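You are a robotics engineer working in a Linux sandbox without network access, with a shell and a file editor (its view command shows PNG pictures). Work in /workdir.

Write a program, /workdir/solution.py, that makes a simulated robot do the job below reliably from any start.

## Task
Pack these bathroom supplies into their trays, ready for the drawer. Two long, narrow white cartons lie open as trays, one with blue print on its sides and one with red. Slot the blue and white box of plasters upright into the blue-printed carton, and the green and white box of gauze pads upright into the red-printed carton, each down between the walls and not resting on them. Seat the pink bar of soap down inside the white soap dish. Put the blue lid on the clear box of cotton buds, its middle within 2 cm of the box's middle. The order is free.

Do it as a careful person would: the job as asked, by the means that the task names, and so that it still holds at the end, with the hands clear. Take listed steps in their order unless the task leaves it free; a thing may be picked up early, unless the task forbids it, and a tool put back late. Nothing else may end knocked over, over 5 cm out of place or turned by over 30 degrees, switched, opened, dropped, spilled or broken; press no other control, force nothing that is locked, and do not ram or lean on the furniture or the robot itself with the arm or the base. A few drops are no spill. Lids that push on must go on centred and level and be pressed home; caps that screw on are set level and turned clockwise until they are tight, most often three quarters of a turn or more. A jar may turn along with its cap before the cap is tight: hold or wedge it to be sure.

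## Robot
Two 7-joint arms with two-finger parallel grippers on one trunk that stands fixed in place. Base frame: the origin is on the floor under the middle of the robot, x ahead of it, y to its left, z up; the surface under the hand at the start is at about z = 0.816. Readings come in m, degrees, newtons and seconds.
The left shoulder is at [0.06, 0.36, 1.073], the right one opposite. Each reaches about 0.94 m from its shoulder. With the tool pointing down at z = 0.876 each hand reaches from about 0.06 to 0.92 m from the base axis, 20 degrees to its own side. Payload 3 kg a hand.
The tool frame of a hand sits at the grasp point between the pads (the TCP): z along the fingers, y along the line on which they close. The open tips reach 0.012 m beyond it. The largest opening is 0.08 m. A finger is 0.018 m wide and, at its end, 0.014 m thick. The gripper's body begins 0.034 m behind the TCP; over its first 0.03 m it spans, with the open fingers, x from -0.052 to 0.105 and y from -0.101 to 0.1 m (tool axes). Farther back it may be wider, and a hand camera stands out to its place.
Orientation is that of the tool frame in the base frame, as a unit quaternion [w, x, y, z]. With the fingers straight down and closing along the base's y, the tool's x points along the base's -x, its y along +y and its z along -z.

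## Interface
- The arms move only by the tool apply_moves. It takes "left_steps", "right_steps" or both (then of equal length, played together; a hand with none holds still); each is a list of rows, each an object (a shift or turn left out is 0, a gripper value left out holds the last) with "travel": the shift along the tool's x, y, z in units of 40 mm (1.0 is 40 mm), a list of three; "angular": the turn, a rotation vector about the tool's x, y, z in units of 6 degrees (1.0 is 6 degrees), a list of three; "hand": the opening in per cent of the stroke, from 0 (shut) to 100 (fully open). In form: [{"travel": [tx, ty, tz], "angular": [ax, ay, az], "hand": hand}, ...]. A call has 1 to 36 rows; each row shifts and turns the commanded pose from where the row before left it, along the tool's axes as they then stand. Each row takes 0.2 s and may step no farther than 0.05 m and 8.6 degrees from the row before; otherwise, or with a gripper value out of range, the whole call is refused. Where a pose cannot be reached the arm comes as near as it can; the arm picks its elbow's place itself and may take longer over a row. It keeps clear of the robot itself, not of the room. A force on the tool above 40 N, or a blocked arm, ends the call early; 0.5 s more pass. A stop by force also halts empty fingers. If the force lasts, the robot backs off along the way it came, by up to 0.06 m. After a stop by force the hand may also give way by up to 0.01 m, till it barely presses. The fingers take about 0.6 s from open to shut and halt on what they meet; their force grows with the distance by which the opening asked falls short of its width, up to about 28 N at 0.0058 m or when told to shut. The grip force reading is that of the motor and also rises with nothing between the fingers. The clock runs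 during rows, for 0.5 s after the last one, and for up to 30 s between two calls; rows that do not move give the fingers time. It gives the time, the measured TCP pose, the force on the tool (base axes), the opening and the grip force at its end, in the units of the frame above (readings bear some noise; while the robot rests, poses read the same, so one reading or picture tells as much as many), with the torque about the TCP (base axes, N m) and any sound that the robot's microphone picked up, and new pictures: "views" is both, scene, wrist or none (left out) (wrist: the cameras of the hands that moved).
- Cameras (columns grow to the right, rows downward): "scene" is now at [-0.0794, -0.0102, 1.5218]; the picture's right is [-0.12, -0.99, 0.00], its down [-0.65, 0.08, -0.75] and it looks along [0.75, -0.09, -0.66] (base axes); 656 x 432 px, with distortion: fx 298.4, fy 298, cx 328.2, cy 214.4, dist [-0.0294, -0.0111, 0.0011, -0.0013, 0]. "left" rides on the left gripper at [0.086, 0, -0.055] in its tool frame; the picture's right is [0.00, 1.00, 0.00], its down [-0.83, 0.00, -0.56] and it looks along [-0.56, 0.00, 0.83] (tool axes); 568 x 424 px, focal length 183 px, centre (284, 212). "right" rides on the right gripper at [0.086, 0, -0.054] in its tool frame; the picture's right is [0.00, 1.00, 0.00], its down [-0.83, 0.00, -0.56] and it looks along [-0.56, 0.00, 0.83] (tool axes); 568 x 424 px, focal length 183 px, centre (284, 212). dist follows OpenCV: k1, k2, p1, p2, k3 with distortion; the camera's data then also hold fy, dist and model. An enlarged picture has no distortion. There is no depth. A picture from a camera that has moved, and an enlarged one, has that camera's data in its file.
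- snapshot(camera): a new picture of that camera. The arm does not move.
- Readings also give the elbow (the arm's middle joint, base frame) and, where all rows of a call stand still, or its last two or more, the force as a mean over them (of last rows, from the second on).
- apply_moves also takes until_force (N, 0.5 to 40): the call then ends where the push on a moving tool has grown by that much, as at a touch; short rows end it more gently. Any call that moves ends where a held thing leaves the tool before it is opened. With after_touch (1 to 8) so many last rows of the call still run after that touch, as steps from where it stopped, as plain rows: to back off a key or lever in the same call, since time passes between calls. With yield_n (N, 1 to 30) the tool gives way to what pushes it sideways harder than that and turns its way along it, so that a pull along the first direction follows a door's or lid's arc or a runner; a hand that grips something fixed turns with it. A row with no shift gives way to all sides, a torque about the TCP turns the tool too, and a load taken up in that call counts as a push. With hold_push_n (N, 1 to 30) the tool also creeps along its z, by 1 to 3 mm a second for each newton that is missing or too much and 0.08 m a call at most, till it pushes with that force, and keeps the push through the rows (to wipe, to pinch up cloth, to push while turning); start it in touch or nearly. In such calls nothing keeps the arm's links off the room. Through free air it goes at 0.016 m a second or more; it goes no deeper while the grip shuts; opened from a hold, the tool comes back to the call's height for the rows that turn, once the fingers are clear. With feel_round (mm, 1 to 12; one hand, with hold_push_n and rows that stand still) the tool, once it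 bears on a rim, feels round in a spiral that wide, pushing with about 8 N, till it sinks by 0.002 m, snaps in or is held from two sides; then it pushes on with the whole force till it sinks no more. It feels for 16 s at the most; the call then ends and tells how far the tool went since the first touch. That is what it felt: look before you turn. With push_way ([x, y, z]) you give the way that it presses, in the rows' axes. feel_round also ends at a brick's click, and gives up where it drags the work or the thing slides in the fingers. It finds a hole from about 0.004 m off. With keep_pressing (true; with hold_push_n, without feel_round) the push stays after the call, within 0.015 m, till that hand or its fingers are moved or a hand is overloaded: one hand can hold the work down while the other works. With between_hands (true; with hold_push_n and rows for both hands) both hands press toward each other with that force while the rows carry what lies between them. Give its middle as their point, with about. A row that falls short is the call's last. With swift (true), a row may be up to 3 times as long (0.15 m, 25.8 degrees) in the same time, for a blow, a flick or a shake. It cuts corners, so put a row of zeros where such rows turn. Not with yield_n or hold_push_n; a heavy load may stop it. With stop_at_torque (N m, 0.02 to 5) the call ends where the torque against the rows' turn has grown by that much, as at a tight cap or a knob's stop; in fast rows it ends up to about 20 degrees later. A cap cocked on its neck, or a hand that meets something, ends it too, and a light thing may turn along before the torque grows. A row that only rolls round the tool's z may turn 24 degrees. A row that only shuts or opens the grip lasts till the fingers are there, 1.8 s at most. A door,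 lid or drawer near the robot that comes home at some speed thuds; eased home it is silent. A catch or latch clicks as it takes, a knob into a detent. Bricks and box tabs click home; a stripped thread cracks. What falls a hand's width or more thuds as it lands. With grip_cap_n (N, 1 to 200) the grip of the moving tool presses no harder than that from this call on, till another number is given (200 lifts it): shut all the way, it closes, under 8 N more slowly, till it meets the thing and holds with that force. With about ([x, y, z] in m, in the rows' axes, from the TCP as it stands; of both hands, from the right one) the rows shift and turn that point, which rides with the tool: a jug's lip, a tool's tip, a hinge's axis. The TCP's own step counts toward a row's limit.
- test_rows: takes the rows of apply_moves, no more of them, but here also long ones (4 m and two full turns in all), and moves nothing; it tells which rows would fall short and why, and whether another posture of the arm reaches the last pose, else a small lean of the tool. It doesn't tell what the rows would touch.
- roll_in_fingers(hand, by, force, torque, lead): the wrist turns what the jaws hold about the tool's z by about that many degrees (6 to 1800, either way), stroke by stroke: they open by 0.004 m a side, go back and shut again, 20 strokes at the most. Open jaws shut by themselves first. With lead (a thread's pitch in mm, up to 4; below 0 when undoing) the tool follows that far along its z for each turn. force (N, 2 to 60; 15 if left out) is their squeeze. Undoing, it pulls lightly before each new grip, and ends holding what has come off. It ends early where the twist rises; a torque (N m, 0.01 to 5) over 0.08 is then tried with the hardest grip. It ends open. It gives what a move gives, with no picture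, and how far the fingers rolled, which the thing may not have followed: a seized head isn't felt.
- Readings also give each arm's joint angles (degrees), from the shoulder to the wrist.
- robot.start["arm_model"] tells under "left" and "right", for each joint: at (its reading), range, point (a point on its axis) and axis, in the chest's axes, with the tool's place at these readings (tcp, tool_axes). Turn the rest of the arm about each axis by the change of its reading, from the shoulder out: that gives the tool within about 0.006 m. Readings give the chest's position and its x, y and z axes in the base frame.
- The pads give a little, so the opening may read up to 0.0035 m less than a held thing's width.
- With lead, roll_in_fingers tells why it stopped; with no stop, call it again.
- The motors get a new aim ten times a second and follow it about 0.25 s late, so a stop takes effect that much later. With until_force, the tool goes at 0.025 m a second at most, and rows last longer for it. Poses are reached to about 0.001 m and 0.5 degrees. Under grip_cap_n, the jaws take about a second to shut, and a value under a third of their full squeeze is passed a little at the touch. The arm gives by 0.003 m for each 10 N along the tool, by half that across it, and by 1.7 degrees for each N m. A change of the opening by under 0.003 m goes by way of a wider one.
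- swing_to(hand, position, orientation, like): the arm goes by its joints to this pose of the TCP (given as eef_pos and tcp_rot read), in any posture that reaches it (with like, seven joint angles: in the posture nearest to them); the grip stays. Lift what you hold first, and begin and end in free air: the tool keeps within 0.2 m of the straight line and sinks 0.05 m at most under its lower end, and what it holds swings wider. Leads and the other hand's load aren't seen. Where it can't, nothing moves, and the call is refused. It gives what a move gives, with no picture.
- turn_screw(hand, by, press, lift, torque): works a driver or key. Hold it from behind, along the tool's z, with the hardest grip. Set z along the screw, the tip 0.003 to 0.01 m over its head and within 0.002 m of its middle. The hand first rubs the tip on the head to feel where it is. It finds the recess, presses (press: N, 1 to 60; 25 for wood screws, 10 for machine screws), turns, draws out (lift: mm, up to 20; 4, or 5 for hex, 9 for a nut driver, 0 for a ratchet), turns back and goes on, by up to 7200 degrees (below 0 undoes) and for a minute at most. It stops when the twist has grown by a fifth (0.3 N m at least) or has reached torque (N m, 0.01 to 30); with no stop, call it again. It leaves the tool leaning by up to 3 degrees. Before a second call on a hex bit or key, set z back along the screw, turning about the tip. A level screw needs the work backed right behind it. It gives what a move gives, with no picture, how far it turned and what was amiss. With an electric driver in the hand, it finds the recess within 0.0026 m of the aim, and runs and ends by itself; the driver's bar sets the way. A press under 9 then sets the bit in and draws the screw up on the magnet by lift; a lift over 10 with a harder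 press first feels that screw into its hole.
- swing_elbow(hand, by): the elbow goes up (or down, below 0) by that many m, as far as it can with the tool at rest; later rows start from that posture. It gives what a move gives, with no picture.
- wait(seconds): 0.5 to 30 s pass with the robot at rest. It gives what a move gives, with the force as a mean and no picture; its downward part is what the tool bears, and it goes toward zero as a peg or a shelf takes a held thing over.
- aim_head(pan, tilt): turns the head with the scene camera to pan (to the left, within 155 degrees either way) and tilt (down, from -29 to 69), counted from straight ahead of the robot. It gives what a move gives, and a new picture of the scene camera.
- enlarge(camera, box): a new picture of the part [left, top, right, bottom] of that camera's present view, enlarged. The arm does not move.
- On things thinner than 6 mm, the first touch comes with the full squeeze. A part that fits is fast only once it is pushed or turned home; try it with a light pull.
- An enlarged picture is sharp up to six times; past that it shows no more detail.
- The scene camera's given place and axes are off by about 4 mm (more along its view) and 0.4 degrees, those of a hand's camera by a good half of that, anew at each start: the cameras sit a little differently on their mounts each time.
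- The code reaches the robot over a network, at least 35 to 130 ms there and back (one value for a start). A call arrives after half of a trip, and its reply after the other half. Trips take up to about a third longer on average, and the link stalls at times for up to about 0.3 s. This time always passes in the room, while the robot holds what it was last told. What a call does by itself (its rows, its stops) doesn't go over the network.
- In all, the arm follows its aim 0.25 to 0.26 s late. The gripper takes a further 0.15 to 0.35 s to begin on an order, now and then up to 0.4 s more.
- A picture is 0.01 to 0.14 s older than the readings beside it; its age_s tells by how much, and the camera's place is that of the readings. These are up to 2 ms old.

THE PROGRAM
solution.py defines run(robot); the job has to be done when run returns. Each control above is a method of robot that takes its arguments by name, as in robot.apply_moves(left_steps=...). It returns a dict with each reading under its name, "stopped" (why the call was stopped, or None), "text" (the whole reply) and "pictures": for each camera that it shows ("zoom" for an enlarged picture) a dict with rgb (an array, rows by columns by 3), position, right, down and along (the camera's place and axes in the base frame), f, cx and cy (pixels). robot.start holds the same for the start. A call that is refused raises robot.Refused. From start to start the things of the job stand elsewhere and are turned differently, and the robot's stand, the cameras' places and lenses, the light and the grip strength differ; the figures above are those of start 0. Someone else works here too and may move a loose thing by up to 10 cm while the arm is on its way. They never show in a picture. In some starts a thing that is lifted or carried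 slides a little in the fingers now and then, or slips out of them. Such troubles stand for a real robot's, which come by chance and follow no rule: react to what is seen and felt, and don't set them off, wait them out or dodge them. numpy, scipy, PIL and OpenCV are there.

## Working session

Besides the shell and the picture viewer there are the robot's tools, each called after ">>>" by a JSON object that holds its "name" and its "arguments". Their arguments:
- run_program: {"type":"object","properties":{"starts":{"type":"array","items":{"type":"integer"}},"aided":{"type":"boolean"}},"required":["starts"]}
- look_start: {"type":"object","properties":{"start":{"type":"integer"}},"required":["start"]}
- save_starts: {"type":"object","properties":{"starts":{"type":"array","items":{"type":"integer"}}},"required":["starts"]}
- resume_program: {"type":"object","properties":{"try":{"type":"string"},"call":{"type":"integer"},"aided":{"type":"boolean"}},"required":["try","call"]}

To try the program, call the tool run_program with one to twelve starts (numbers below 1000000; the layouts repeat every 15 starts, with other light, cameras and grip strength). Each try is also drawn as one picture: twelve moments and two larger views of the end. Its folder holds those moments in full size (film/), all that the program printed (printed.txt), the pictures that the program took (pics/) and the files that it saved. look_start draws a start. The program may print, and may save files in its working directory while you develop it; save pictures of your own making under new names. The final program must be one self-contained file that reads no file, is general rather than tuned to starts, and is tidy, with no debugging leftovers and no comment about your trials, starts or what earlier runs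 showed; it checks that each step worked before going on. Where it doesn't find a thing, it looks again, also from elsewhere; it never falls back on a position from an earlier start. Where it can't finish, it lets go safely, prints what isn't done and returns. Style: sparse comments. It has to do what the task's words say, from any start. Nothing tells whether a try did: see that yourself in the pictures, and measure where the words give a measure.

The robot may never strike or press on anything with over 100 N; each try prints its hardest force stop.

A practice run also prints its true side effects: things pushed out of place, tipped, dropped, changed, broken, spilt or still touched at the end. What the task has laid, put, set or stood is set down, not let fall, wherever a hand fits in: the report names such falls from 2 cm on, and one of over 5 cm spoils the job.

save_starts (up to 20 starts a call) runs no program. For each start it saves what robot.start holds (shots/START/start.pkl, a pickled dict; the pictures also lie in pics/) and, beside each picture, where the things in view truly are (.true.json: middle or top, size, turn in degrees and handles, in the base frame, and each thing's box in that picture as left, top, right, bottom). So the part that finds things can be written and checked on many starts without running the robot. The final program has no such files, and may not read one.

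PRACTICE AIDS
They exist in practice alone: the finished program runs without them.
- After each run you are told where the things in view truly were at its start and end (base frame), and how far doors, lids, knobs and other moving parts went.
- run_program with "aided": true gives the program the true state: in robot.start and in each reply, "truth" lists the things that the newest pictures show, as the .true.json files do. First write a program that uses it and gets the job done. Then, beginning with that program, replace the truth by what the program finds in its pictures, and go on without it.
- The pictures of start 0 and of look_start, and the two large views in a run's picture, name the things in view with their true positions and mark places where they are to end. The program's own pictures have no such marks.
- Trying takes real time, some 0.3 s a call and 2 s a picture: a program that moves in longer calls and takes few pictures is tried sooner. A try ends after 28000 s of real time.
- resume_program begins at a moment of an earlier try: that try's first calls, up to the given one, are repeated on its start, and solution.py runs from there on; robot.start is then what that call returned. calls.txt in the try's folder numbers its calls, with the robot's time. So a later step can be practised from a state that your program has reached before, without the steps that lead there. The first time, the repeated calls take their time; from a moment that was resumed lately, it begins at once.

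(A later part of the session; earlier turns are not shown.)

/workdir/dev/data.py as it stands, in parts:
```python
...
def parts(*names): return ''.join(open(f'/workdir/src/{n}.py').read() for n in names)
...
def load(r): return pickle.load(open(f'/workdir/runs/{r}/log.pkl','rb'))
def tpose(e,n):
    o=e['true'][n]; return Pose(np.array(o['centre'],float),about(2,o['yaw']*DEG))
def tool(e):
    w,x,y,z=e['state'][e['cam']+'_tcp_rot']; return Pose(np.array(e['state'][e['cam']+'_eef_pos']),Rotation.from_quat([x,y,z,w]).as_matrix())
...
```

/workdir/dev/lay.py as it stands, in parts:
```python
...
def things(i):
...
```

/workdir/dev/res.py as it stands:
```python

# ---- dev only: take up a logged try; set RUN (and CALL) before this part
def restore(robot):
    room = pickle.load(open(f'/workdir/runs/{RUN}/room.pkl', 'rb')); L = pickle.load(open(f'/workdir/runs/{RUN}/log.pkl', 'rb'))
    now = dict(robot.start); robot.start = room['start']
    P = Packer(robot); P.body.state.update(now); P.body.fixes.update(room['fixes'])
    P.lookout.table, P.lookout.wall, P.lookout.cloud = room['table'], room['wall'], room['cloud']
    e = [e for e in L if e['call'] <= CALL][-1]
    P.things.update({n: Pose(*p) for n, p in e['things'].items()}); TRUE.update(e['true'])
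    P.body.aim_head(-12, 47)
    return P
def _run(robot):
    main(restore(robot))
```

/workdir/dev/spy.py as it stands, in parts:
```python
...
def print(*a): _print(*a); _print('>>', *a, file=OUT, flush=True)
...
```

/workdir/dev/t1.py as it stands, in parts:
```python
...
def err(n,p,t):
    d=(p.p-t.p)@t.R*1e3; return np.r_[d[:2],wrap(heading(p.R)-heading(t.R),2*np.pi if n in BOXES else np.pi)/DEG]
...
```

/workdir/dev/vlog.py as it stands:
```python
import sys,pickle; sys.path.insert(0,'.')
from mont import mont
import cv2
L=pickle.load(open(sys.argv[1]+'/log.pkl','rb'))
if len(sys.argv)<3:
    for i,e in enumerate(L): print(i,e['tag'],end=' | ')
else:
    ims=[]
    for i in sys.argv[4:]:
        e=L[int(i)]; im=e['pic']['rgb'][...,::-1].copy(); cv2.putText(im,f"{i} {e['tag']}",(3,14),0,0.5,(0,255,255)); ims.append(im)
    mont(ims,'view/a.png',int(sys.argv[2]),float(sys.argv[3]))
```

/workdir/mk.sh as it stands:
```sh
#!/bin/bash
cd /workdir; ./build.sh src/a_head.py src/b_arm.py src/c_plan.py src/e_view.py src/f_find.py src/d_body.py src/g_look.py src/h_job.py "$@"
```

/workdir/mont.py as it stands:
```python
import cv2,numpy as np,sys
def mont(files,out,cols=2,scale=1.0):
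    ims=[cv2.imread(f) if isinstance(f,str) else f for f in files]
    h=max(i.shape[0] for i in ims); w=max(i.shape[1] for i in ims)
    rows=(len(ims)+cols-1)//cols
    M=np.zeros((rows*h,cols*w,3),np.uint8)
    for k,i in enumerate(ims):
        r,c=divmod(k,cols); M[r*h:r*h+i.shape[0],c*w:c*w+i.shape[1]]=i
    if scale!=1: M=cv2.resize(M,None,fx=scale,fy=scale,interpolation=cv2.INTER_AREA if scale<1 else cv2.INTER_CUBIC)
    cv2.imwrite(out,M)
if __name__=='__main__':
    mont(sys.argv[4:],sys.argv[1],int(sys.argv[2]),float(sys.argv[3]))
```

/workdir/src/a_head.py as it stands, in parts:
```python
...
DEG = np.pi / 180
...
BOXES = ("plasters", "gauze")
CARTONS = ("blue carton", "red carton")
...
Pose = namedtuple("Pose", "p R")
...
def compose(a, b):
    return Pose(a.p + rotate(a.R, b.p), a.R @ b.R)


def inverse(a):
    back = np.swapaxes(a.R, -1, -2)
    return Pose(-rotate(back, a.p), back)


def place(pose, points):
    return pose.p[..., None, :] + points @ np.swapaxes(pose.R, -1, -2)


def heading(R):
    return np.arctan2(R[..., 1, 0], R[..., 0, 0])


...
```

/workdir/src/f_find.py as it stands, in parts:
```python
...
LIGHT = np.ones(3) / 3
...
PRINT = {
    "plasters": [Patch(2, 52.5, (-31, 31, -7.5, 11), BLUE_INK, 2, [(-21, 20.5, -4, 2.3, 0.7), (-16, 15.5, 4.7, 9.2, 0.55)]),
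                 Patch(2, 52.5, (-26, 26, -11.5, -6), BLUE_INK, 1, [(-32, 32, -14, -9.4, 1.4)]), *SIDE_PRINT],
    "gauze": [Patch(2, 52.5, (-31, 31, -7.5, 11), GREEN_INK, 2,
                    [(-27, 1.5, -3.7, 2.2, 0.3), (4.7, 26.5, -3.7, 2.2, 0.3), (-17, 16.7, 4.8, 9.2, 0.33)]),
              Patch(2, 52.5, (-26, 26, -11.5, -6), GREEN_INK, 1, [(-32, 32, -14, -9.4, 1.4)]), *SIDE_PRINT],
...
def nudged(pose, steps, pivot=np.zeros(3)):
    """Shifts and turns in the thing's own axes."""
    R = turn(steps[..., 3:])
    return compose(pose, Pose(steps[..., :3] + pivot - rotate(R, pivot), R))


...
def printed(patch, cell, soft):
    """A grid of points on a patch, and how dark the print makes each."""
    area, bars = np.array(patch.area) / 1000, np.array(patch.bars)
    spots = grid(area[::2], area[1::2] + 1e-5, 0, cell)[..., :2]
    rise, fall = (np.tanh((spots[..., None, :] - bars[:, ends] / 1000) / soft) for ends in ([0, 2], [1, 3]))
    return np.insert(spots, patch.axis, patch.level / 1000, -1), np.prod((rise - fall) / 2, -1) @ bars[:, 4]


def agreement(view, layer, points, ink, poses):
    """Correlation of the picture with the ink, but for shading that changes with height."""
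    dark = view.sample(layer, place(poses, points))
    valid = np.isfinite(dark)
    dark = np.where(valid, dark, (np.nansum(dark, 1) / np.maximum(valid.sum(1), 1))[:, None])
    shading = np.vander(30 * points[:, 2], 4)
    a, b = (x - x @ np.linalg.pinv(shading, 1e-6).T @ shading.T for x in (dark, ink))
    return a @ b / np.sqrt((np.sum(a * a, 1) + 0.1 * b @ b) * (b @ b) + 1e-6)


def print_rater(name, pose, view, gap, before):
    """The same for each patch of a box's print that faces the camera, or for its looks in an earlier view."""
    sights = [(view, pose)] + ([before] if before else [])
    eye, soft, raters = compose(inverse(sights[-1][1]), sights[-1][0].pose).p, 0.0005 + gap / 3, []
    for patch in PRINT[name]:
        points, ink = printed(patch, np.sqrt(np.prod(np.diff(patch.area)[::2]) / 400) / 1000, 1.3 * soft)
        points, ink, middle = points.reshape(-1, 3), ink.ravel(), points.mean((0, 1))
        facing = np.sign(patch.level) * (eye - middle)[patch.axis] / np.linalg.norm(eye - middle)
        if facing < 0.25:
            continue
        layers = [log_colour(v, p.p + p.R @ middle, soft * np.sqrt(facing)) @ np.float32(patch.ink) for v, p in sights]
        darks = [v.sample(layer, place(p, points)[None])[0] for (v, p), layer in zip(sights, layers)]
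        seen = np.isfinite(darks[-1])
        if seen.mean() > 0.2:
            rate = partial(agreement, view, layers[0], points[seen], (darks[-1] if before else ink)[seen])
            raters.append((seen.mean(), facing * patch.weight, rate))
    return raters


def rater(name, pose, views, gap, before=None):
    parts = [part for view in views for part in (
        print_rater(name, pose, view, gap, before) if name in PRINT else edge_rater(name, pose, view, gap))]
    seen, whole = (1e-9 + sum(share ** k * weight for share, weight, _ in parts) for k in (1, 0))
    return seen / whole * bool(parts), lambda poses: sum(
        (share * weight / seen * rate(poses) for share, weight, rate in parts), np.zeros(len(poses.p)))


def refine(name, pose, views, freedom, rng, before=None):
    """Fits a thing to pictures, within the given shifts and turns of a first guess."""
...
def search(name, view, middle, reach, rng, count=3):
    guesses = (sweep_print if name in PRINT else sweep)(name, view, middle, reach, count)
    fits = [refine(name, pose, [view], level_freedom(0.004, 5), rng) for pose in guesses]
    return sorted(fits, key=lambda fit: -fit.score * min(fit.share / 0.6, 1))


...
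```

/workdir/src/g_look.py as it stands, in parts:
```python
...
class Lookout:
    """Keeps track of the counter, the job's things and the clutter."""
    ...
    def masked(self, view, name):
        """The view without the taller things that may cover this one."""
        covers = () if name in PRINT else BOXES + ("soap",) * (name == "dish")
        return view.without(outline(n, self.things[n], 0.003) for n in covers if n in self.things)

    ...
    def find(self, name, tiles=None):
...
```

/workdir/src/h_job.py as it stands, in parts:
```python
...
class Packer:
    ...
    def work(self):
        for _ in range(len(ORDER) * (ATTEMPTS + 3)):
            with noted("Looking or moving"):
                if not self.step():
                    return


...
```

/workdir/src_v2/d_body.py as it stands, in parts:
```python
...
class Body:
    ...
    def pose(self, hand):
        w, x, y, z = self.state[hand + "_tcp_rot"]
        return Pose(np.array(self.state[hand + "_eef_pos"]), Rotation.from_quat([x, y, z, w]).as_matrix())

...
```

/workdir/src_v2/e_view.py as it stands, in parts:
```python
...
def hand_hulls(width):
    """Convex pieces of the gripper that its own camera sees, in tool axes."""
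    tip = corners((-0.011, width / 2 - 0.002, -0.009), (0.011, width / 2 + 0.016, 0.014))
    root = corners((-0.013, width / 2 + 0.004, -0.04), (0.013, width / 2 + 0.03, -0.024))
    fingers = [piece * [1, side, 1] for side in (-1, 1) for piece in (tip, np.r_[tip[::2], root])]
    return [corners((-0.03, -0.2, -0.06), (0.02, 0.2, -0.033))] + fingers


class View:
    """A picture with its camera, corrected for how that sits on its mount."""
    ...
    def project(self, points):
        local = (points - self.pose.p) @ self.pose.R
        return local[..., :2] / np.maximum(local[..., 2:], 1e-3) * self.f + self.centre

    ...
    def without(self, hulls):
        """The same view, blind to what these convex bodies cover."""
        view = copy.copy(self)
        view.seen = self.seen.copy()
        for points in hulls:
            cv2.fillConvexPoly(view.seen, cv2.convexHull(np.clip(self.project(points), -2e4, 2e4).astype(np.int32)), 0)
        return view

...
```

View /workdir/view/a.png

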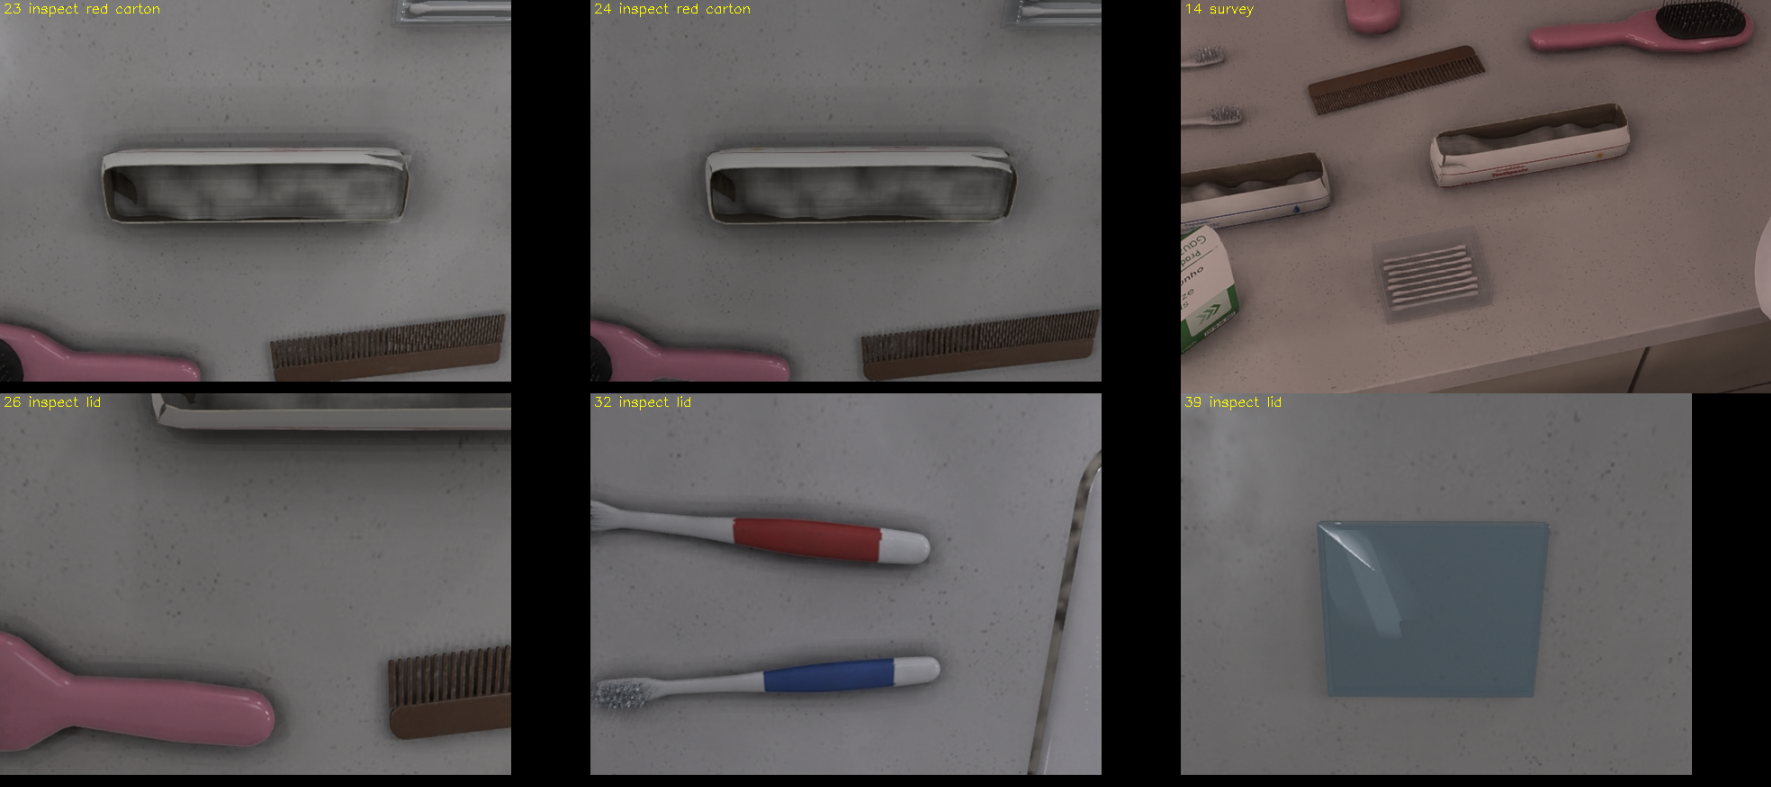

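```bash
cd /workdir && cat dev/data.py && cat > dev/t19.py <<'E'
exec(open('/workdir/dev/t1.py').read().split("if __name__")[0]); exec(parts('g_look'))
np.set_printoptions(precision=2,suppress=True,linewidth=200)
for n in CARTONS:
  print(n)
  for r in sorted(glob.glob('runs/020_*')+glob.glob('runs/027_*')):
    L=load(r[5:]); tr=next((e for e in L if n in e['true']),None)
    if tr is None: continue
    t=tpose(tr,n)
    for i,a in enumerate(L):
        if a['tag']!='inspect '+n: continue
        lo=Lookout(None,rng); lo.things={m:Pose(*p) for m,p in a['things'].items()}
        v=lo.masked(View(a['pic'],a['fix']).without([place(tool(a),h) for h in hand_hulls(0.08)]),n)
        f=search(n,v,t.p,0.035,rng)[0]
        print(r[5:],i,'yaw',round(heading(t.R)/DEG),'eye',(v.pose.p-t.p)@t.R*1e3//1,'err',err(n,f.pose,t),'%.2f/%.2f'%(f.score,f.share))
E
python3 dev/t19.py
```

```text
import sys,pickle,glob,time,os
sys.path.insert(0,'/workdir'); sys.path.insert(0,'/workdir/dev')
from mont import mont
def parts(*names): return ''.join(open(f'/workdir/src/{n}.py').read() for n in names)
exec(parts('a_head','b_arm','c_plan','e_view'))
np.set_printoptions(precision=2,suppress=True,linewidth=200)
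RUNS=['008_start0']+[f'013_start{i}' for i in range(1,7)]+[f'014_start{i}' for i in (7,8,9,11,12,13,14)]
if os.environ.get("R"): RUNS=[r for r in RUNS if r[-1] not in "2346" or r[-2]=="1"]
def load(r): return pickle.load(open(f'/workdir/runs/{r}/log.pkl','rb'))
def tpose(e,n):
    o=e['true'][n]; return Pose(np.array(o['centre'],float),about(2,o['yaw']*DEG))
def tool(e):
    w,x,y,z=e['state'][e['cam']+'_tcp_rot']; return Pose(np.array(e['state'][e['cam']+'_eef_pos']),Rotation.from_quat([x,y,z,w]).as_matrix())
def put(im,t):
    im=np.ascontiguousarray(im); cv2.putText(im,t,(3,14),0,0.5,(0,255,255),1); return im
blue carton
020_start0 22 yaw -90 eye [ 14. -63. 334.] err [ 1.19  0.03 -0.27] 0.82/1.00
020_start0 83 yaw -90 eye [  2. -66. 335.] err [ 1.13  0.46 -0.2 ] 0.86/0.54
020_start1 22 yaw -90 eye [ -8. -71. 335.] err [-0.1  -0.43  0.08] 0.83/1.00
020_start1 74 yaw -90 eye [ -2. -67. 335.] err [ 0.19 -0.47  0.06] 0.86/0.54
020_start2 22 yaw 102 eye [ 19.  63. 332.] err [-0.03 -0.15  0.24] 0.73/1.00
020_start2 74 yaw 102 eye [ 15.  60. 332.] err [ 0.19  6.78 -5.74] 0.45/0.60
020_start3 22 yaw -90 eye [ -6. -68. 337.] err [ 0.38 -0.05 -0.19] 0.84/1.00
020_start3 116 yaw -90 eye [ -4. -68. 334.] err [ 0.33  0.63 -0.11] 0.87/0.54
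020_start4 22 yaw -90 eye [ -4. -58. 335.] err [ 0.15  0.31 -0.2 ] 0.79/1.00
020_start4 74 yaw -90 eye [ -1. -67. 335.] err [ 0.36  0.51 -0.08] 0.87/0.55
020_start5 22 yaw -90 eye [ -4. -64. 335.] err [-0.64 -0.03 -0.12] 0.79/1.00
020_start5 102 yaw -90 eye [ -1. -69. 336.] err [-0.31  0.02 -0.08] 0.88/0.54
020_start6 22 yaw -78 eye [ -1. -61. 336.] err [1.14 0.95 0.14] 0.83/1.00
020_start6 82 yaw -78 eye [-11. -65. 336.] err [ 1.1   0.7  -0.06] 0.85/0.54
020_start7 22 yaw -56 eye [-44. -52. 336.] err [ 0.78  0.74 -0.7 ] 0.83/1.00
020_start7 74 yaw -56 eye [-39. -54. 337.] err [ 0.14  0.76 -0.82] 0.83/0.54
027_start10 22 yaw -90 eye [ -3. -59. 333.] err [ 0.06  1.64 -0.33] 0.78/1.00
027_start10 96 yaw -90 eye [ -4. -63. 336.] err [-0.42  1.7  -0.2 ] 0.81/0.54
027_start8 22 yaw 95 eye [ 13.  69. 337.] err [ 0.47  0.8  -0.12] 0.71/1.00
027_start8 82 yaw 95 eye [  7.  67. 337.] err [ 0.69  1.08 -0.12] 0.76/0.54
027_start9 22 yaw -90 eye [ -6. -53. 337.] err [ 0.12  0.44 -0.42] 0.75/1.00
027_start9 82 yaw -90 eye [ -2. -66. 337.] err [ 0.33  0.63 -0.3 ] 0.79/1.00
027_start9 92 yaw -90 eye [ -2. -66. 337.] err [ 0.11  0.81 -0.37] 0.84/0.55
red carton
020_start0 23 yaw -90 eye [ 10. -65. 338.] err [-0.43 -0.37  0.42] 0.59/1.00
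020_start0 74 yaw -90 eye [  0. -67. 338.] err [-0.22  0.83 -0.75] 0.71/0.55
020_start0 86 yaw -90 eye [  1. -66. 337.] err [-0.33  1.06 -0.79] 0.66/0.55
020_start1 23 yaw -90 eye [-12. -72. 336.] err [-1.18 -1.77  0.59] 0.68/1.00
020_start1 65 yaw -90 eye [ -4. -69. 336.] err [-1.42 -0.68 -0.53] 0.68/0.54
020_start1 82 yaw -90 eye [ -5. -68. 335.] err [-1.58 -0.36 -0.5 ] 0.68/0.54
020_start2 23 yaw -90 eye [ -8. -68. 331.] err [-1.07 -0.22  0.47] 0.62/1.00
020_start2 65 yaw -90 eye [ -4. -65. 333.] err [-1.18  0.99 -0.79] 0.63/0.54
020_start2 79 yaw -90 eye [ -2. -63. 332.] err [-0.88  0.89 -0.69] 0.65/0.55
020_start3 23 yaw -90 eye [-10. -74. 332.] err [-1.14 -1.03  0.3 ] 0.70/1.00
020_start3 62 yaw -90 eye [ -6. -68. 331.] err [-1.41 -1.11  0.34] 0.66/1.00
020_start3 68 yaw -90 eye [ -5. -67. 333.] err [-1.05 -1.04  0.36] 0.64/1.00
020_start3 74 yaw -90 eye [ -7. -67. 334.] err [-1.23 -1.35  0.34] 0.64/1.00
020_start3 80 yaw -90 eye [ -6. -67. 335.] err [-1.3  -1.02  0.4 ] 0.64/1.00
020_start4 23 yaw -90 eye [ -4. -60. 338.] err [-0.62 -0.97  0.05] 0.53/1.00
020_start4 65 yaw -90 eye [  0. -70. 341.] err [-0.53  0.42 -0.86] 0.68/0.54
020_start4 82 yaw -90 eye [ -3. -68. 339.] err [-0.54  0.6  -0.96] 0.64/0.54
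020_start5 23 yaw -90 eye [ -4. -69. 334.] err [-2.1  -1.25  0.37] 0.67/1.00
020_start5 84 yaw -90 eye [ -3. -68. 337.] err [-2.08 -1.2   0.38] 0.67/1.00
020_start5 93 yaw -90 eye [ -3. -71. 336.] err [-1.69 -0.09 -0.67] 0.70/0.55
020_start5 105 yaw -90 eye [ -4. -71. 336.] err [-2.03  0.33 -0.77] 0.65/0.55
020_start6 23 yaw -90 eye [ 11. -54. 334.] err [-1.6   0.3   0.43] 0.53/1.00
020_start6 69 yaw -90 eye [ -2. -64. 338.] err [-1.41  1.2  -0.62] 0.68/0.53
020_start6 87 yaw -90 eye [ -1. -61. 337.] err [-1.69  1.35 -0.7 ] 0.67/0.53
020_start7 23 yaw -90 eye [ -6. -72. 336.] err [-2.14 -1.58  0.56] 0.67/1.00
020_start7 65 yaw -90 eye [ -3. -71. 338.] err [-2.44 -0.33 -0.57] 0.67/0.51
020_start7 77 yaw -90 eye [ -3. -70. 338.] err [-2.18  0.01 -0.59] 0.66/0.54
027_start10 23 yaw -90 eye [ -4. -55. 335.] err [-1.48  0.49  0.09] 0.51/1.00
027_start10 24 yaw -90 eye [ 35. -74. 335.] err [-1.77  0.4   0.21] 0.71/1.00
027_start10 86 yaw -90 eye [ -5. -66. 336.] err [-1.74  1.42 -0.87] 0.65/0.53
027_start10 104 yaw -90 eye [ -5. -64. 334.] err [-1.9   1.64 -0.98] 0.63/0.53
027_start8 23 yaw -75 eye [-22. -66. 338.] err [-1.72 -1.87  0.03] 0.60/1.00
027_start8 72 yaw -75 eye [-18. -67. 337.] err [-1.57 -0.54 -1.08] 0.59/0.54
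027_start8 90 yaw -75 eye [-18. -65. 336.] err [-1.5  -0.58 -1.12] 0.58/0.55
027_start9 23 yaw -90 eye [  1. -59. 335.] err [-1.22 -1.51  0.2 ] 0.57/1.00
027_start9 75 yaw -90 eye [ -2. -71. 335.] err [-1.39 -0.58 -0.84] 0.69/0.54
027_start9 97 yaw -90 eye [ -1. -68. 333.] err [-1.39 -0.44 -0.98] 0.69/0.53
```

```bash
cd /workdir && for r in 024_start3 025_start1 026_start1; do echo $r; head -3 runs/$r/calls.txt | cut -c1-150; tail -2 runs/$r/calls.txt | cut -c1-150; tail -4 runs/$r/out.txt | cut -c1-300; done
```

```text
024_start3
1 1.9 s swing_to
2 4.2 s swing_to
3 6.8 s apply_moves
320 622.5 s wait
321 622.6 s snapshot
025_start1
1 1.7 s swing_to
2 4.1 s swing_to
3 6.7 s apply_moves
119 187.6 s enlarge
120 190.2 s swing_to
  track #9 c31 err [ 0.  -0.9  0.5] 0.2 tilt 0/0 0.80/1.00
  pick #10 c35 w 0.025 t 166.6 0.63/0.97
>> gauze {'name': 'box of gauze pads', 'centre': [0.549, 0.299, 0.831], 'size': [0.072, 0.026, 0.105], 'yaw': 89.0, 'tilt': 88, 'foot_top_z': [0.816, 0.845], 'seen': 14}
END t 190.2 cpu 4 pics 15 calls 48
026_start1
1 1.7 s swing_to
2 4.1 s swing_to
3 6.7 s apply_moves
119 187.4 s enlarge
120 190.1 s swing_to
  track #9 c31 err [ 0.3 -0.7  0.5] 0.1 tilt 0/0 0.80/1.00
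  pick #10 c35 w 0.0255 t 166.3 0.60/0.96
>> gauze {'name': 'box of gauze pads', 'centre': [0.45, 0.299, 0.829], 'size': [0.072, 0.026, 0.105], 'yaw': 90.0, 'tilt': 90, 'foot_top_z': [0.816, 0.842], 'seen': 14}
END t 190.1 cpu 4 pics 15 calls 48tail: cannot open 'runs/024_start3/out.txt' for reading: No such file or directory
```

```bash
cd /workdir && cat > dev/x5.py <<'E'
import os
RUN, CALL = '026_start1', 999
ORDER = ('gauze', 'plasters')
def main(P):
    L = pickle.load(open('/workdir/runs/020_start1/log.pkl', 'rb')); e = [e for e in L if e['call'] <= 72][-1]
    P.lookout.first_seen.update({n: Pose(*p) for n, p in e['things'].items()})
    for n, y in (('plasters', 0.46), ('gauze', 0.3)): P.things[n] = Pose(np.array([0.5, y, 0.87]), np.eye(3))
    for n in ORDER: P.lookout.find(n)
    P.work(); print(P.done)
E
./mk.sh dev/spy.py dev/res.py dev/x5.py
```

```text
1615 solution.py
```

>>> {"name": "resume_program", "arguments": {"try": "026_start1", "call": 120, "aided": true}}

```text
start 1: the program ran to its end; ended at 513 s after 157 calls; force stops 0; side effects: none; picture: runs/028_start1/film.png
truly, at the start (base frame, m): box of plasters middle [0.423, 0.169, 0.868], turned 42.0 degrees; toothpaste box top [0.52, -0.02, 0.819], turned -90.0 degrees; box of gauze pads middle [0.428, -0.017, 0.868], turned 146.0 degrees; toothpaste box top [0.52, -0.3, 0.819], turned -90.0 degrees; bar of soap middle [0.754, -0.221, 0.831], turned 160.0 degrees; soap dish top [0.891, -0.189, 0.826], turned 4.0 degrees; cotton bud box lid middle [0.408, -0.505, 0.822], turned -90.0 degrees; cotton bud box middle [0.431, -0.167, 0.829], turned -69.0 degrees; toothpaste box middle [0.52, -0.3, 0.835], turned -90.0 degrees; hairbrush middle [0.646, -0.46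, 0.836], turned -96.0 degrees; toothbrush middle [0.63, 0.05, 0.824], turned -95.0 degrees; toothbrush button middle [0.785, -0.33, 0.906], slid to -0.0 (shut 0.0, open 0.002); toothpaste box middle [0.52, -0.02, 0.835], turned -90.0 degrees; electric toothbrush middle [0.8, -0.33, 0.923], turned -90.0 degrees; toothbrush middle [0.7, 0.06, 0.824], turned -86.0 degrees; comb middle [0.64, -0.2, 0.818], turned -83.0 degrees
truly, at the end (base frame, m): box of plasters middle [0.521, -0.019, 0.871], turned -90.0 degrees; toothpaste box top [0.52, -0.02, 0.819], turned -90.0 degrees; box of gauze pads middle [0.519, -0.293, 0.871], turned 91.0 degrees; toothpaste box top [0.52, -0.3, 0.819], turned -90.0 degrees; bar of soap middle [0.754, -0.221, 0.831], turned 160.0 degrees; soap dish top [0.891, -0.189, 0.826], turned 4.0 degrees; cotton bud box lid middle [0.408, -0.505, 0.822], turned -90.0 degrees; cotton bud box middle [0.431, -0.167, 0.829], turned -69.0 degrees; toothpaste box middle [0.52, -0.3, 0.835], turned -90.0 degrees; comb middle [0.64, -0.2, 0.818], turned -83.0 degrees; cotton bud middle [0.453, -0.158, 0.822], turned -69.0 degrees; cotton bud middle [0.441, -0.165, 0.822], turned -69.0 degrees; cotton bud middle [0.446, -0.159, 0.822], turned -69.0 degrees; cotton bud middle [0.435, -0.166, 0.822], turned -69.0 degrees; cotton bud middle [0.424, -0.172, 0.822], turned -69.0 degrees; cotton bud middle [0.428, -0.166, 0.822], turned -69.0 degrees
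truly, parts that move: toothbrush button slides from 0 (shut) to 2 (open) mm: -0 at the start, -0 to -0 on the way, -0 at the end; wipes pack lid turns from 0 (shut) to 125 (open) degrees: -0 at the start, -0 to -0 on the way, -0 at the end; right cupboard door turns from 0 (shut) to 95 (open) degrees: 0 at the start, 0 to 0 on the way, 0 at the end; top toiletry drawer slides from 0 (shut) to 400 (open) mm: 0 at the start, 0 to 0 on the way, 0 at the end
{'plasters', 'gauze'}
```

```bash
cd /workdir && cat runs/028_start1/out.txt | cut -c1-190
```

```text
  inspect #2 c5 gauze NONE  best 0.39 | 0.39/0.92 0.32/1.00
  inspect #5 c11 toppled gauze [450. 299. 829.] err [-0.2 -0.5 -0. ] -1.0 tilt 90/90 best 0.93 | 0.93/1.00 0.92/1.00
  inspect #7 c15 plasters NONE  best 0.46 | 0.35/0.96 0.21/1.00
  inspect #10 c21 face-up plasters [450. 463. 829.] err [-0.4 -0.9 -0. ] -0.1 tilt 90/90 best 0.91 | 0.91/1.00 0.91/1.00
  plan #10 c21 PLAN toppled gauze right cost 0.9 gap 28 grasp [-4.5  0.   0. ] tilt [0. 0.] creep [0. 0.] 
  track #11 c26 err [ 0.2  0.4 -0. ] -0.8 tilt 90/90 0.93/1.00
  track #12 c28 err [ 0.4  0.2 -0. ] -0.7 tilt 90/90 0.92/1.00
  pick #13 c32 w 0.0708 t 249.7 0.89/0.95
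  check_hold #14 c33 err [ 1.2 -0.1  0.7] 0.1 tilt 90/90 held [19.6  0.  23.3] 0.95/0.95 0.95/0.95
  check_hold #15 c35 err [ 1.1 -0.1  0.7] 0.1 tilt 90/90 held [19.6  0.  23.3] 0.95/0.95 0.95/0.95
  check_hold #16 c37 err [1.  0.5 1.1] -0.0 tilt 0/0 held [19.6  0.  23.3] 0.89/0.95 0.93/0.95
  inspect #18 c48 toppled gauze NONE  best 0.37 | 0.27/1.00 0.21/1.00
  inspect #21 c54 gauze [425. -17. 868.] err [ 1.6 -0.6  0.5] 0.6 tilt 0/0 best 0.85 | 0.85/1.00 0.83/1.00
  inspect #22 c56 red carton [ 518. -298.  835.] err [-1.5 -2.  -0. ] 0.6 tilt 0/0 best 0.64 | 0.56/1.00 0.55/1.00
  verify #22 c56 gauze UNDONE t 295.0 
  plan #22 c56 PLAN gauze right cost 0.8 gap 50 grasp [-0.2  0.   0. ] tilt [0. 0.] creep [ 47.8 -47.2] 
  track #23 c60 err [ 0.7 -0.6  0.5] 0.5 tilt 0/0 0.82/1.00
  track #24 c62 err [ 0.6 -0.7  0.5] 0.3 tilt 0/0 0.83/1.00
  pick #25 c66 w 0.0253 t 320.8 0.67/0.77
  check_hold #26 c67 err [ 0.1 -0.5 -1. ] -0.4 tilt 0/0 held [ 0.1  0.  31.5] 0.93/0.80 0.93/0.80
  check_hold #27 c69 err [ 0.3 -0.3 -7.4] -0.5 tilt 4/0 held [ 0.1  0.1 38.2] 0.05/0.80 0.50/0.80
  check_hold #28 c71 err [-0.9  0.6 -4.9] -0.9 tilt 1/3 held [ 1.6  0.7 34.7] 0.52/0.80 0.60/0.80
  check_home #29 c72  0.87/0.34
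  lower #29 c74 True miss [ 0.2  0.9 -2.8] 
   MOVED gauze [0.519, -0.296, 0.873] 91.0 -> [0.519, -0.293, 0.871] 91.0 0 at release gauze 339.9
  inspect #31 c83 gauze [ 518. -293.  871.] err [-0.2  1.3  0.5] 0.5 tilt 0/0 best 0.86 | 0.85/1.00 0.84/1.00
  inspect #32 c85 red carton [ 519. -298.  835.] err [-1.6 -0.7 -0. ] -0.5 tilt 0/0 best 0.73 | 0.31/0.75 0.52/0.55
  verify #32 c85 gauze DONE t 360.3 
  plan #32 c85 PLAN face-up plasters left cost 11.5 gap 16 grasp [-19.5   0.    0. ] tilt [0. 0.] creep [0. 0.] 
  track #33 c90 err [-0.4 -0.5 -0. ] -0.0 tilt 90/90 0.92/1.00
  track #34 c92 err [-0.5 -0.3 -0. ] 0.0 tilt 90/90 0.91/1.00
  pick #35 c96 w 0.0706 t 383.1 0.88/0.93
  check_hold #36 c97 err [-0.7 -0.4 -0.1] 0.1 tilt 90/90 held [24.9  0.  17.4] 0.95/0.94 0.95/0.94
  check_hold #37 c99 err [-0.4 -0.3  0.5] 0.1 tilt 90/90 held [24.9  0.  17.4] 0.95/0.94 0.95/0.94
  check_hold #38 c101 err [-0.3 -0.1 -0.5] -0.2 tilt 0/0 held [24.9  0.  17.4] 0.91/0.94 0.93/0.94
  inspect #40 c112 face-up plasters NONE  best 0.38 | 0.37/1.00 0.30/1.00
  inspect #43 c118 plasters [422. 169. 868.] err [ 0.  -1.3  0.5] 0.2 tilt 0/0 best 0.87 | 0.87/1.00 0.86/1.00
  inspect #44 c121 blue carton [520. -20. 835.] err [ 0.3 -0.3 -0. ] -0.0 tilt 0/0 best 0.83 | 0.70/1.00 0.65/1.00
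  verify #44 c121 plasters UNDONE t 435.1 
  plan #44 c121 PLAN plasters left cost 0.5 gap 50 grasp [-0.1  0.   0. ] tilt [0. 0.] creep [ 62.9 -51.6] 
  track #45 c126 err [ 0.4 -1.   0.5] 0.1 tilt 0/0 0.86/1.00
  track #46 c128 err [ 0.6 -0.8  0.5] 0.3 tilt 0/0 0.85/1.00
  pick #47 c132 w 0.0253 t 463.9 0.61/0.96
  check_hold #48 c133 err [ 1.  -0.3  1. ] 0.4 tilt 0/0 held [ 0.   0.  31.5] 0.91/0.91 0.95/0.91
  check_hold #49 c135 err [ 1.4 -0.4  0.7] -0.1 tilt 0/0 held [ 0.   0.  31.5] 0.81/0.91 0.84/0.91
  check_hold #50 c137 err [1.  0.2 1.5] 0.3 tilt 0/1 held [ 0.   0.  31.5] 0.72/0.91 0.89/0.91
  check_home #51 c138  0.59/0.34
  lower #51 c140 True miss [0.9 0.1 0.9] 
  inspect #53 c149 plasters [520. -20. 871.] err [ 0.8 -0.9  0.5] -0.2 tilt 0/0 best 0.88 | 0.88/1.00 0.87/1.00
  inspect #54 c151 blue carton [519. -20. 835.] err [-0.3 -0.6 -0. ] 0.2 tilt 0/0 best 0.84 | 0.60/0.55 0.51/0.53
  verify #54 c151 plasters DONE t 502.5 
  inspect #56 c155 gauze [ 518. -294.  871.] err [-0.5  1.3  0.5] 0.5 tilt 0/0 best 0.85 | 0.85/1.00 0.84/1.00
  inspect #57 c157 red carton [ 520. -299.  835.] err [-1.5 -0.4 -0. ] -0.7 tilt 0/0 best 0.71 | 0.31/0.75 0.49/0.54
  verify #57 c157 gauze DONE t 513.3 
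>> {'plasters', 'gauze'}
END t 513.3 cpu 85 pics 58 calls 157
```

```bash
cd /workdir && python3 dev/vlog.py runs/028_start1 4 0.8 25 26 27 28
```

```text
(no output)
```

View /workdir/view/a.png

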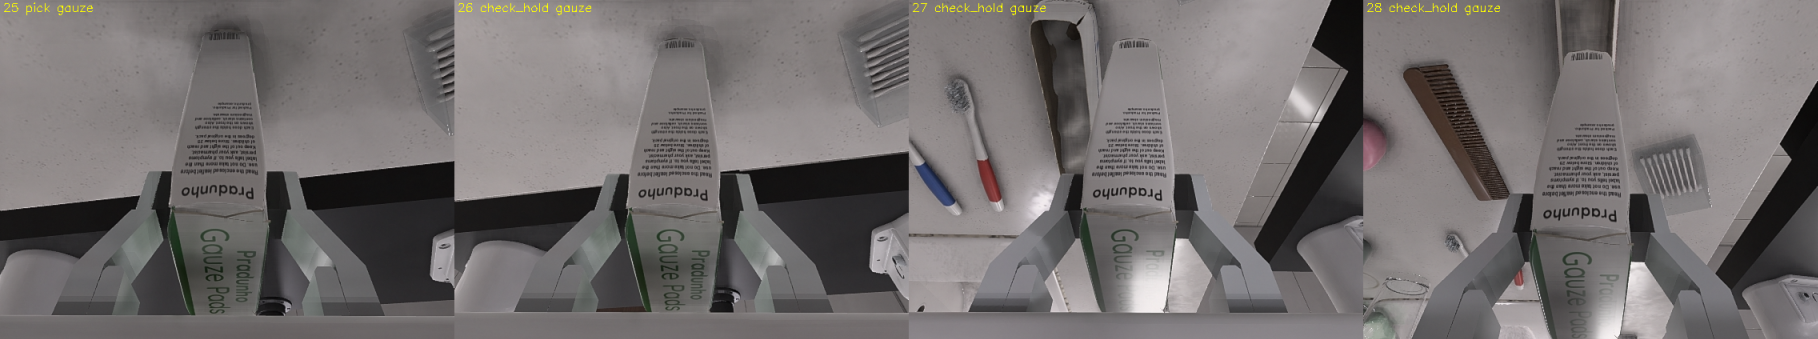

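```bash
cd /workdir && cat > dev/t20.py <<'E'
# replay check_hold for boxes with variants
exec(open('/workdir/dev/t1.py').read().split("if __name__")[0])
from multiprocessing import Pool
def pairs():
    for r in sorted(glob.glob('runs/020_*')+glob.glob('runs/027_*')+glob.glob('runs/028_*')):
        L=load(r[5:]); g=None
        for i,e in enumerate(L):
            k,_,n=e['tag'].partition(' ')
            if n not in BOXES: continue
            if k=='pick': g=e
            elif k=='check_hold' and g is not None: yield r[5:],i,n,g,e
def view(e): return View(e['pic'],e['fix']).without([place(tool(e),hand_hulls(0.025)[0])])
def one(a):
    r,i,n,g,e=a; t0=Pose(*g['things'][n]); t0=Pose(np.r_[tool(g).p[:2]*0+g['true'][n]['centre'][:2],t0.p[2]],t0.R)
    held=compose(inverse(tool(g)),t0); held.p[1]=0; t0=compose(tool(g),held); t=compose(tool(e),held)
    out=[]
    for V in VARS:
        exec(V,globals())
        same,slid=(refine(n,t,[view(e)],f,rng,(view(g),t0)) for f in (np.zeros(6),(0.016,0.0003,0.02,0.3*DEG,25*DEG,0.3*DEG)))
        out.append((same.score,slid.score,np.linalg.norm(slid.pose.p-e['true'][n]['centre'])*1e3))
    return r,i,n,np.linalg.norm(t.p-e['true'][n]['centre'])*1e3,out
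src=open('src/f_find.py').read()
base=src[src.index('def agreement'):src.index('def rater')]
lum=base.replace("@ np.float32(patch.ink) for","@ np.float32(-LIGHT if before else patch.ink) for")
poly=lum.replace("shading = np.vander(30 * points[:, 2], 4)","u=30*points; shading=np.c_[np.vander(u[:,2],4),u[:,:2],u[:,:2]**2,u[:,0]*u[:,1]]")
VARS=[base,lum,poly]
P=list(pairs())
with Pool(8) as p:
    for r,i,n,d,out in p.map(one,P): 
        if d>2.5 or min(o[0] for o in out)<0.7 or max(o[2] for o in out)>2.5: print(r,i,n,'true slide %.1f'%d,' | '.join('%.2f %.2f %.1f'%o for o in out))
print(len(P))
E
nproc; time OMP_NUM_THREADS=1 python3 dev/t20.py
```

```text
2
020_start0 69 gauze true slide 11.4 -0.22 0.92 0.5 | -0.16 0.93 0.6 | -0.05 0.87 0.7
020_start0 70 gauze true slide 11.3 -0.20 0.88 1.3 | -0.23 0.88 1.3 | -0.03 0.87 1.4
020_start1 61 gauze true slide 0.3 0.29 0.51 2.8 | 0.06 0.20 17.6 | 0.29 0.48 1.2
020_start1 70 plasters true slide 0.4 0.79 0.91 1.0 | 0.65 0.73 1.0 | 0.61 0.73 1.2
020_start2 61 gauze true slide 0.4 0.53 0.82 5.2 | 0.65 0.86 4.3 | 0.54 0.83 5.1
020_start4 70 plasters true slide 0.4 0.45 0.60 1.0 | 0.14 0.30 38.2 | 0.40 0.60 3.7
020_start6 65 gauze true slide 0.9 0.79 0.80 1.3 | 0.75 0.76 1.5 | 0.63 0.66 3.4
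020_start6 74 plasters true slide 0.3 0.55 0.71 1.3 | 0.53 0.69 3.4 | 0.45 0.62 1.4
020_start6 76 plasters true slide 0.5 0.49 0.65 1.4 | 0.49 0.63 3.8 | 0.41 0.60 1.4
020_start6 78 plasters true slide 0.5 0.50 0.66 1.0 | 0.47 0.63 4.2 | 0.39 0.59 1.8
027_start10 81 gauze true slide 0.9 0.33 0.38 3.1 | 0.16 0.38 37.6 | 0.39 0.51 1.3
027_start10 82 gauze true slide 0.3 0.39 0.45 2.2 | 0.26 0.35 3.4 | 0.46 0.55 0.8
027_start10 92 plasters true slide 1.4 0.74 0.76 1.6 | 0.68 0.70 1.8 | 0.46 0.55 1.8
027_start9 70 gauze true slide 0.6 0.35 0.39 0.7 | 0.22 0.30 3.9 | 0.18 0.49 31.0
027_start9 71 gauze true slide 0.3 0.36 0.38 2.7 | 0.18 0.30 4.7 | 0.25 0.45 31.1
028_start1 27 gauze true slide 0.8 0.07 0.49 2.6 | -0.01 0.40 14.0 | 0.07 0.51 2.3
028_start1 28 gauze true slide 0.5 0.29 0.60 2.9 | 0.25 0.58 2.9 | 0.30 0.62 1.4
028_start1 49 plasters true slide 0.7 0.82 0.86 0.3 | 0.49 0.48 10.1 | 0.57 0.65 0.5
028_start1 50 plasters true slide 0.5 0.75 0.89 1.1 | 0.60 0.79 1.5 | 0.61 0.79 0.9
61
real	1m3.382s
user	1m59.780s
sys	0m2.935s
```

```bash
cd /workdir && cat > dev/t21.py <<'E'
exec(open('/workdir/dev/t20.py').read().split("def one")[0])
ims=[]
for r,i,n,g,e in pairs():
    if (r,i) not in (('028_start1',27),('027_start9',70),('020_start1',61),('020_start4',70)): continue
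    t0=Pose(*g['things'][n]); t0=Pose(np.r_[g['true'][n]['centre'][:2],t0.p[2]],t0.R)
    held=compose(inverse(tool(g)),t0); held.p[1]=0; t0=compose(tool(g),held); t=compose(tool(e),held)
    print(r,i,[(round(s,2),round(w,2),round(f(nudged(t,np.zeros((1,6))))[0],2)) for s,w,f in print_rater(n,t,view(e),0.0018,(view(g),t0))])
    for x,p in ((g,t0),(e,t)):
        im=x['pic']['rgb'][...,::-1].copy(); v=view(x)
        for patch in PRINT[n]:
            pts=printed(patch,0.002,0.001)[0].reshape(-1,3)
            for u in v.project(place(p,pts)): cv2.circle(im,tuple(np.clip(u,-999,999).astype(int).tolist()),1,(0,0,255),-1)
        ims.append(im[170:,150:420])
mont(ims,'view/a.png',4,1.5)
E
python3 dev/t21.py
```

```text
020_start1 61 [(np.float64(0.77), np.float64(0.77), np.float64(0.05)), (np.float64(0.81), np.float64(0.38), np.float64(0.35)), (np.float64(1.0), np.float64(0.34), np.float64(0.65))]
020_start4 70 [(np.float64(0.62), np.float64(0.8), np.float64(0.51)), (np.float64(0.66), np.float64(0.4), np.float64(0.3)), (np.float64(1.0), np.float64(0.34), np.float64(0.49))]
027_start9 70 [(np.float64(0.81), np.float64(0.67), np.float64(0.22)), (np.float64(0.85), np.float64(0.34), np.float64(0.3)), (np.float64(1.0), np.float64(0.37), np.float64(0.6))]
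028_start1 27 [(np.float64(0.66), np.float64(0.72), np.float64(-0.01)), (np.float64(0.68), np.float64(0.35), np.float64(0.09)), (np.float64(1.0), np.float64(0.35), np.float64(0.15))]
```

View /workdir/view/a.png

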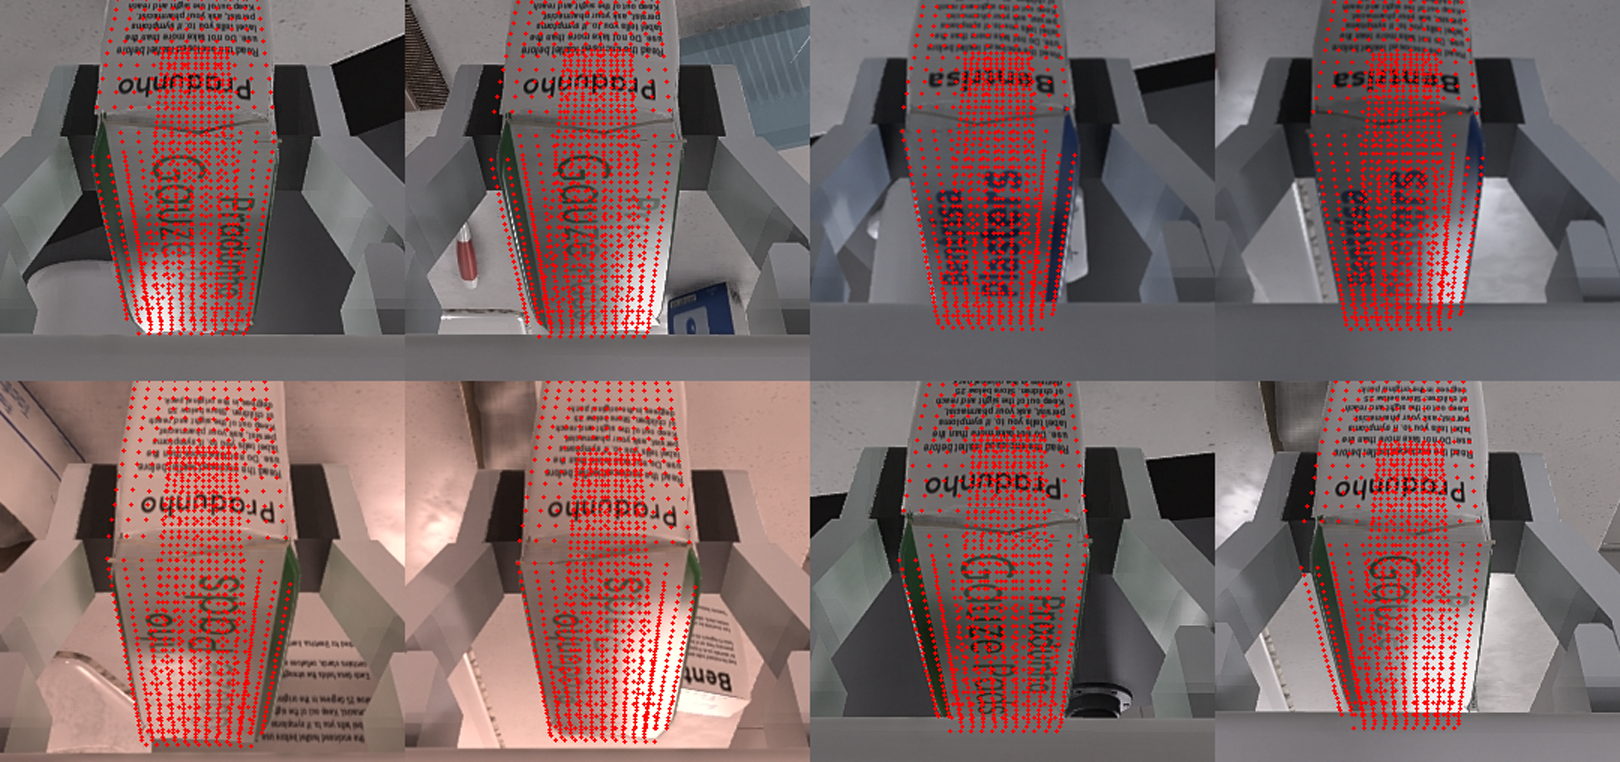

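```bash
cd /workdir && cat > dev/t22.py <<'E'
exec(open('/workdir/dev/t1.py').read().split("if __name__")[0])
L=load('028_start1')
for i in range(22,32):
    e=L[i]; c=compose(inverse(tool(e)),View(e['pic']).pose); print(i,e['tag'],e['cam'],e['state']['time'],c.p*1e3,e['pic'].get('age_s'),list(e['pic'])[:12] if i==22 else '')
E
python3 dev/t22.py; sed -n 185,193p runs/028_start1/calls.txt | cut -c1-200
```

```text
22 inspect red carton right 295.0 [ 87.11   0.08 -54.03] 0.042 ['position', 'right', 'down', 'along', 'f', 'cx', 'cy', 'age_s', 'rgb']
23 track gauze right 310.7 [ 84.91  -0.09 -54.14] 0.023 
24 track gauze right 312.4 [ 84.6   -0.06 -54.48] 0.035 
25 pick gauze right 318.9 [ 84.31  -0.08 -54.11] 0.021 
26 check_hold gauze right 320.8 [ 84.42   0.08 -54.41] 0.033 
27 check_hold gauze right 326.0 [ 85.58   1.14 -53.86] 0.033 
28 check_hold gauze right 331.4 [ 85.48   1.02 -54.3 ] 0.032 
29 check_home red carton right 331.4 [ 85.38   1.01 -54.29] 0.051 
30 inspect gauze right 352.0 [ 86.79   0.37 -54.37] 0.041 
31 inspect gauze right 354.5 [ 86.63   0.36 -54.28] 0.035 
185 319.0 s enlarge
186 320.8 s apply_moves
187 320.9 s enlarge
188 326.0 s apply_moves
189 326.1 s enlarge
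190 331.4 s apply_moves
191 331.6 s enlarge
192 332.2 s enlarge
193 334.1 s apply_moves
```

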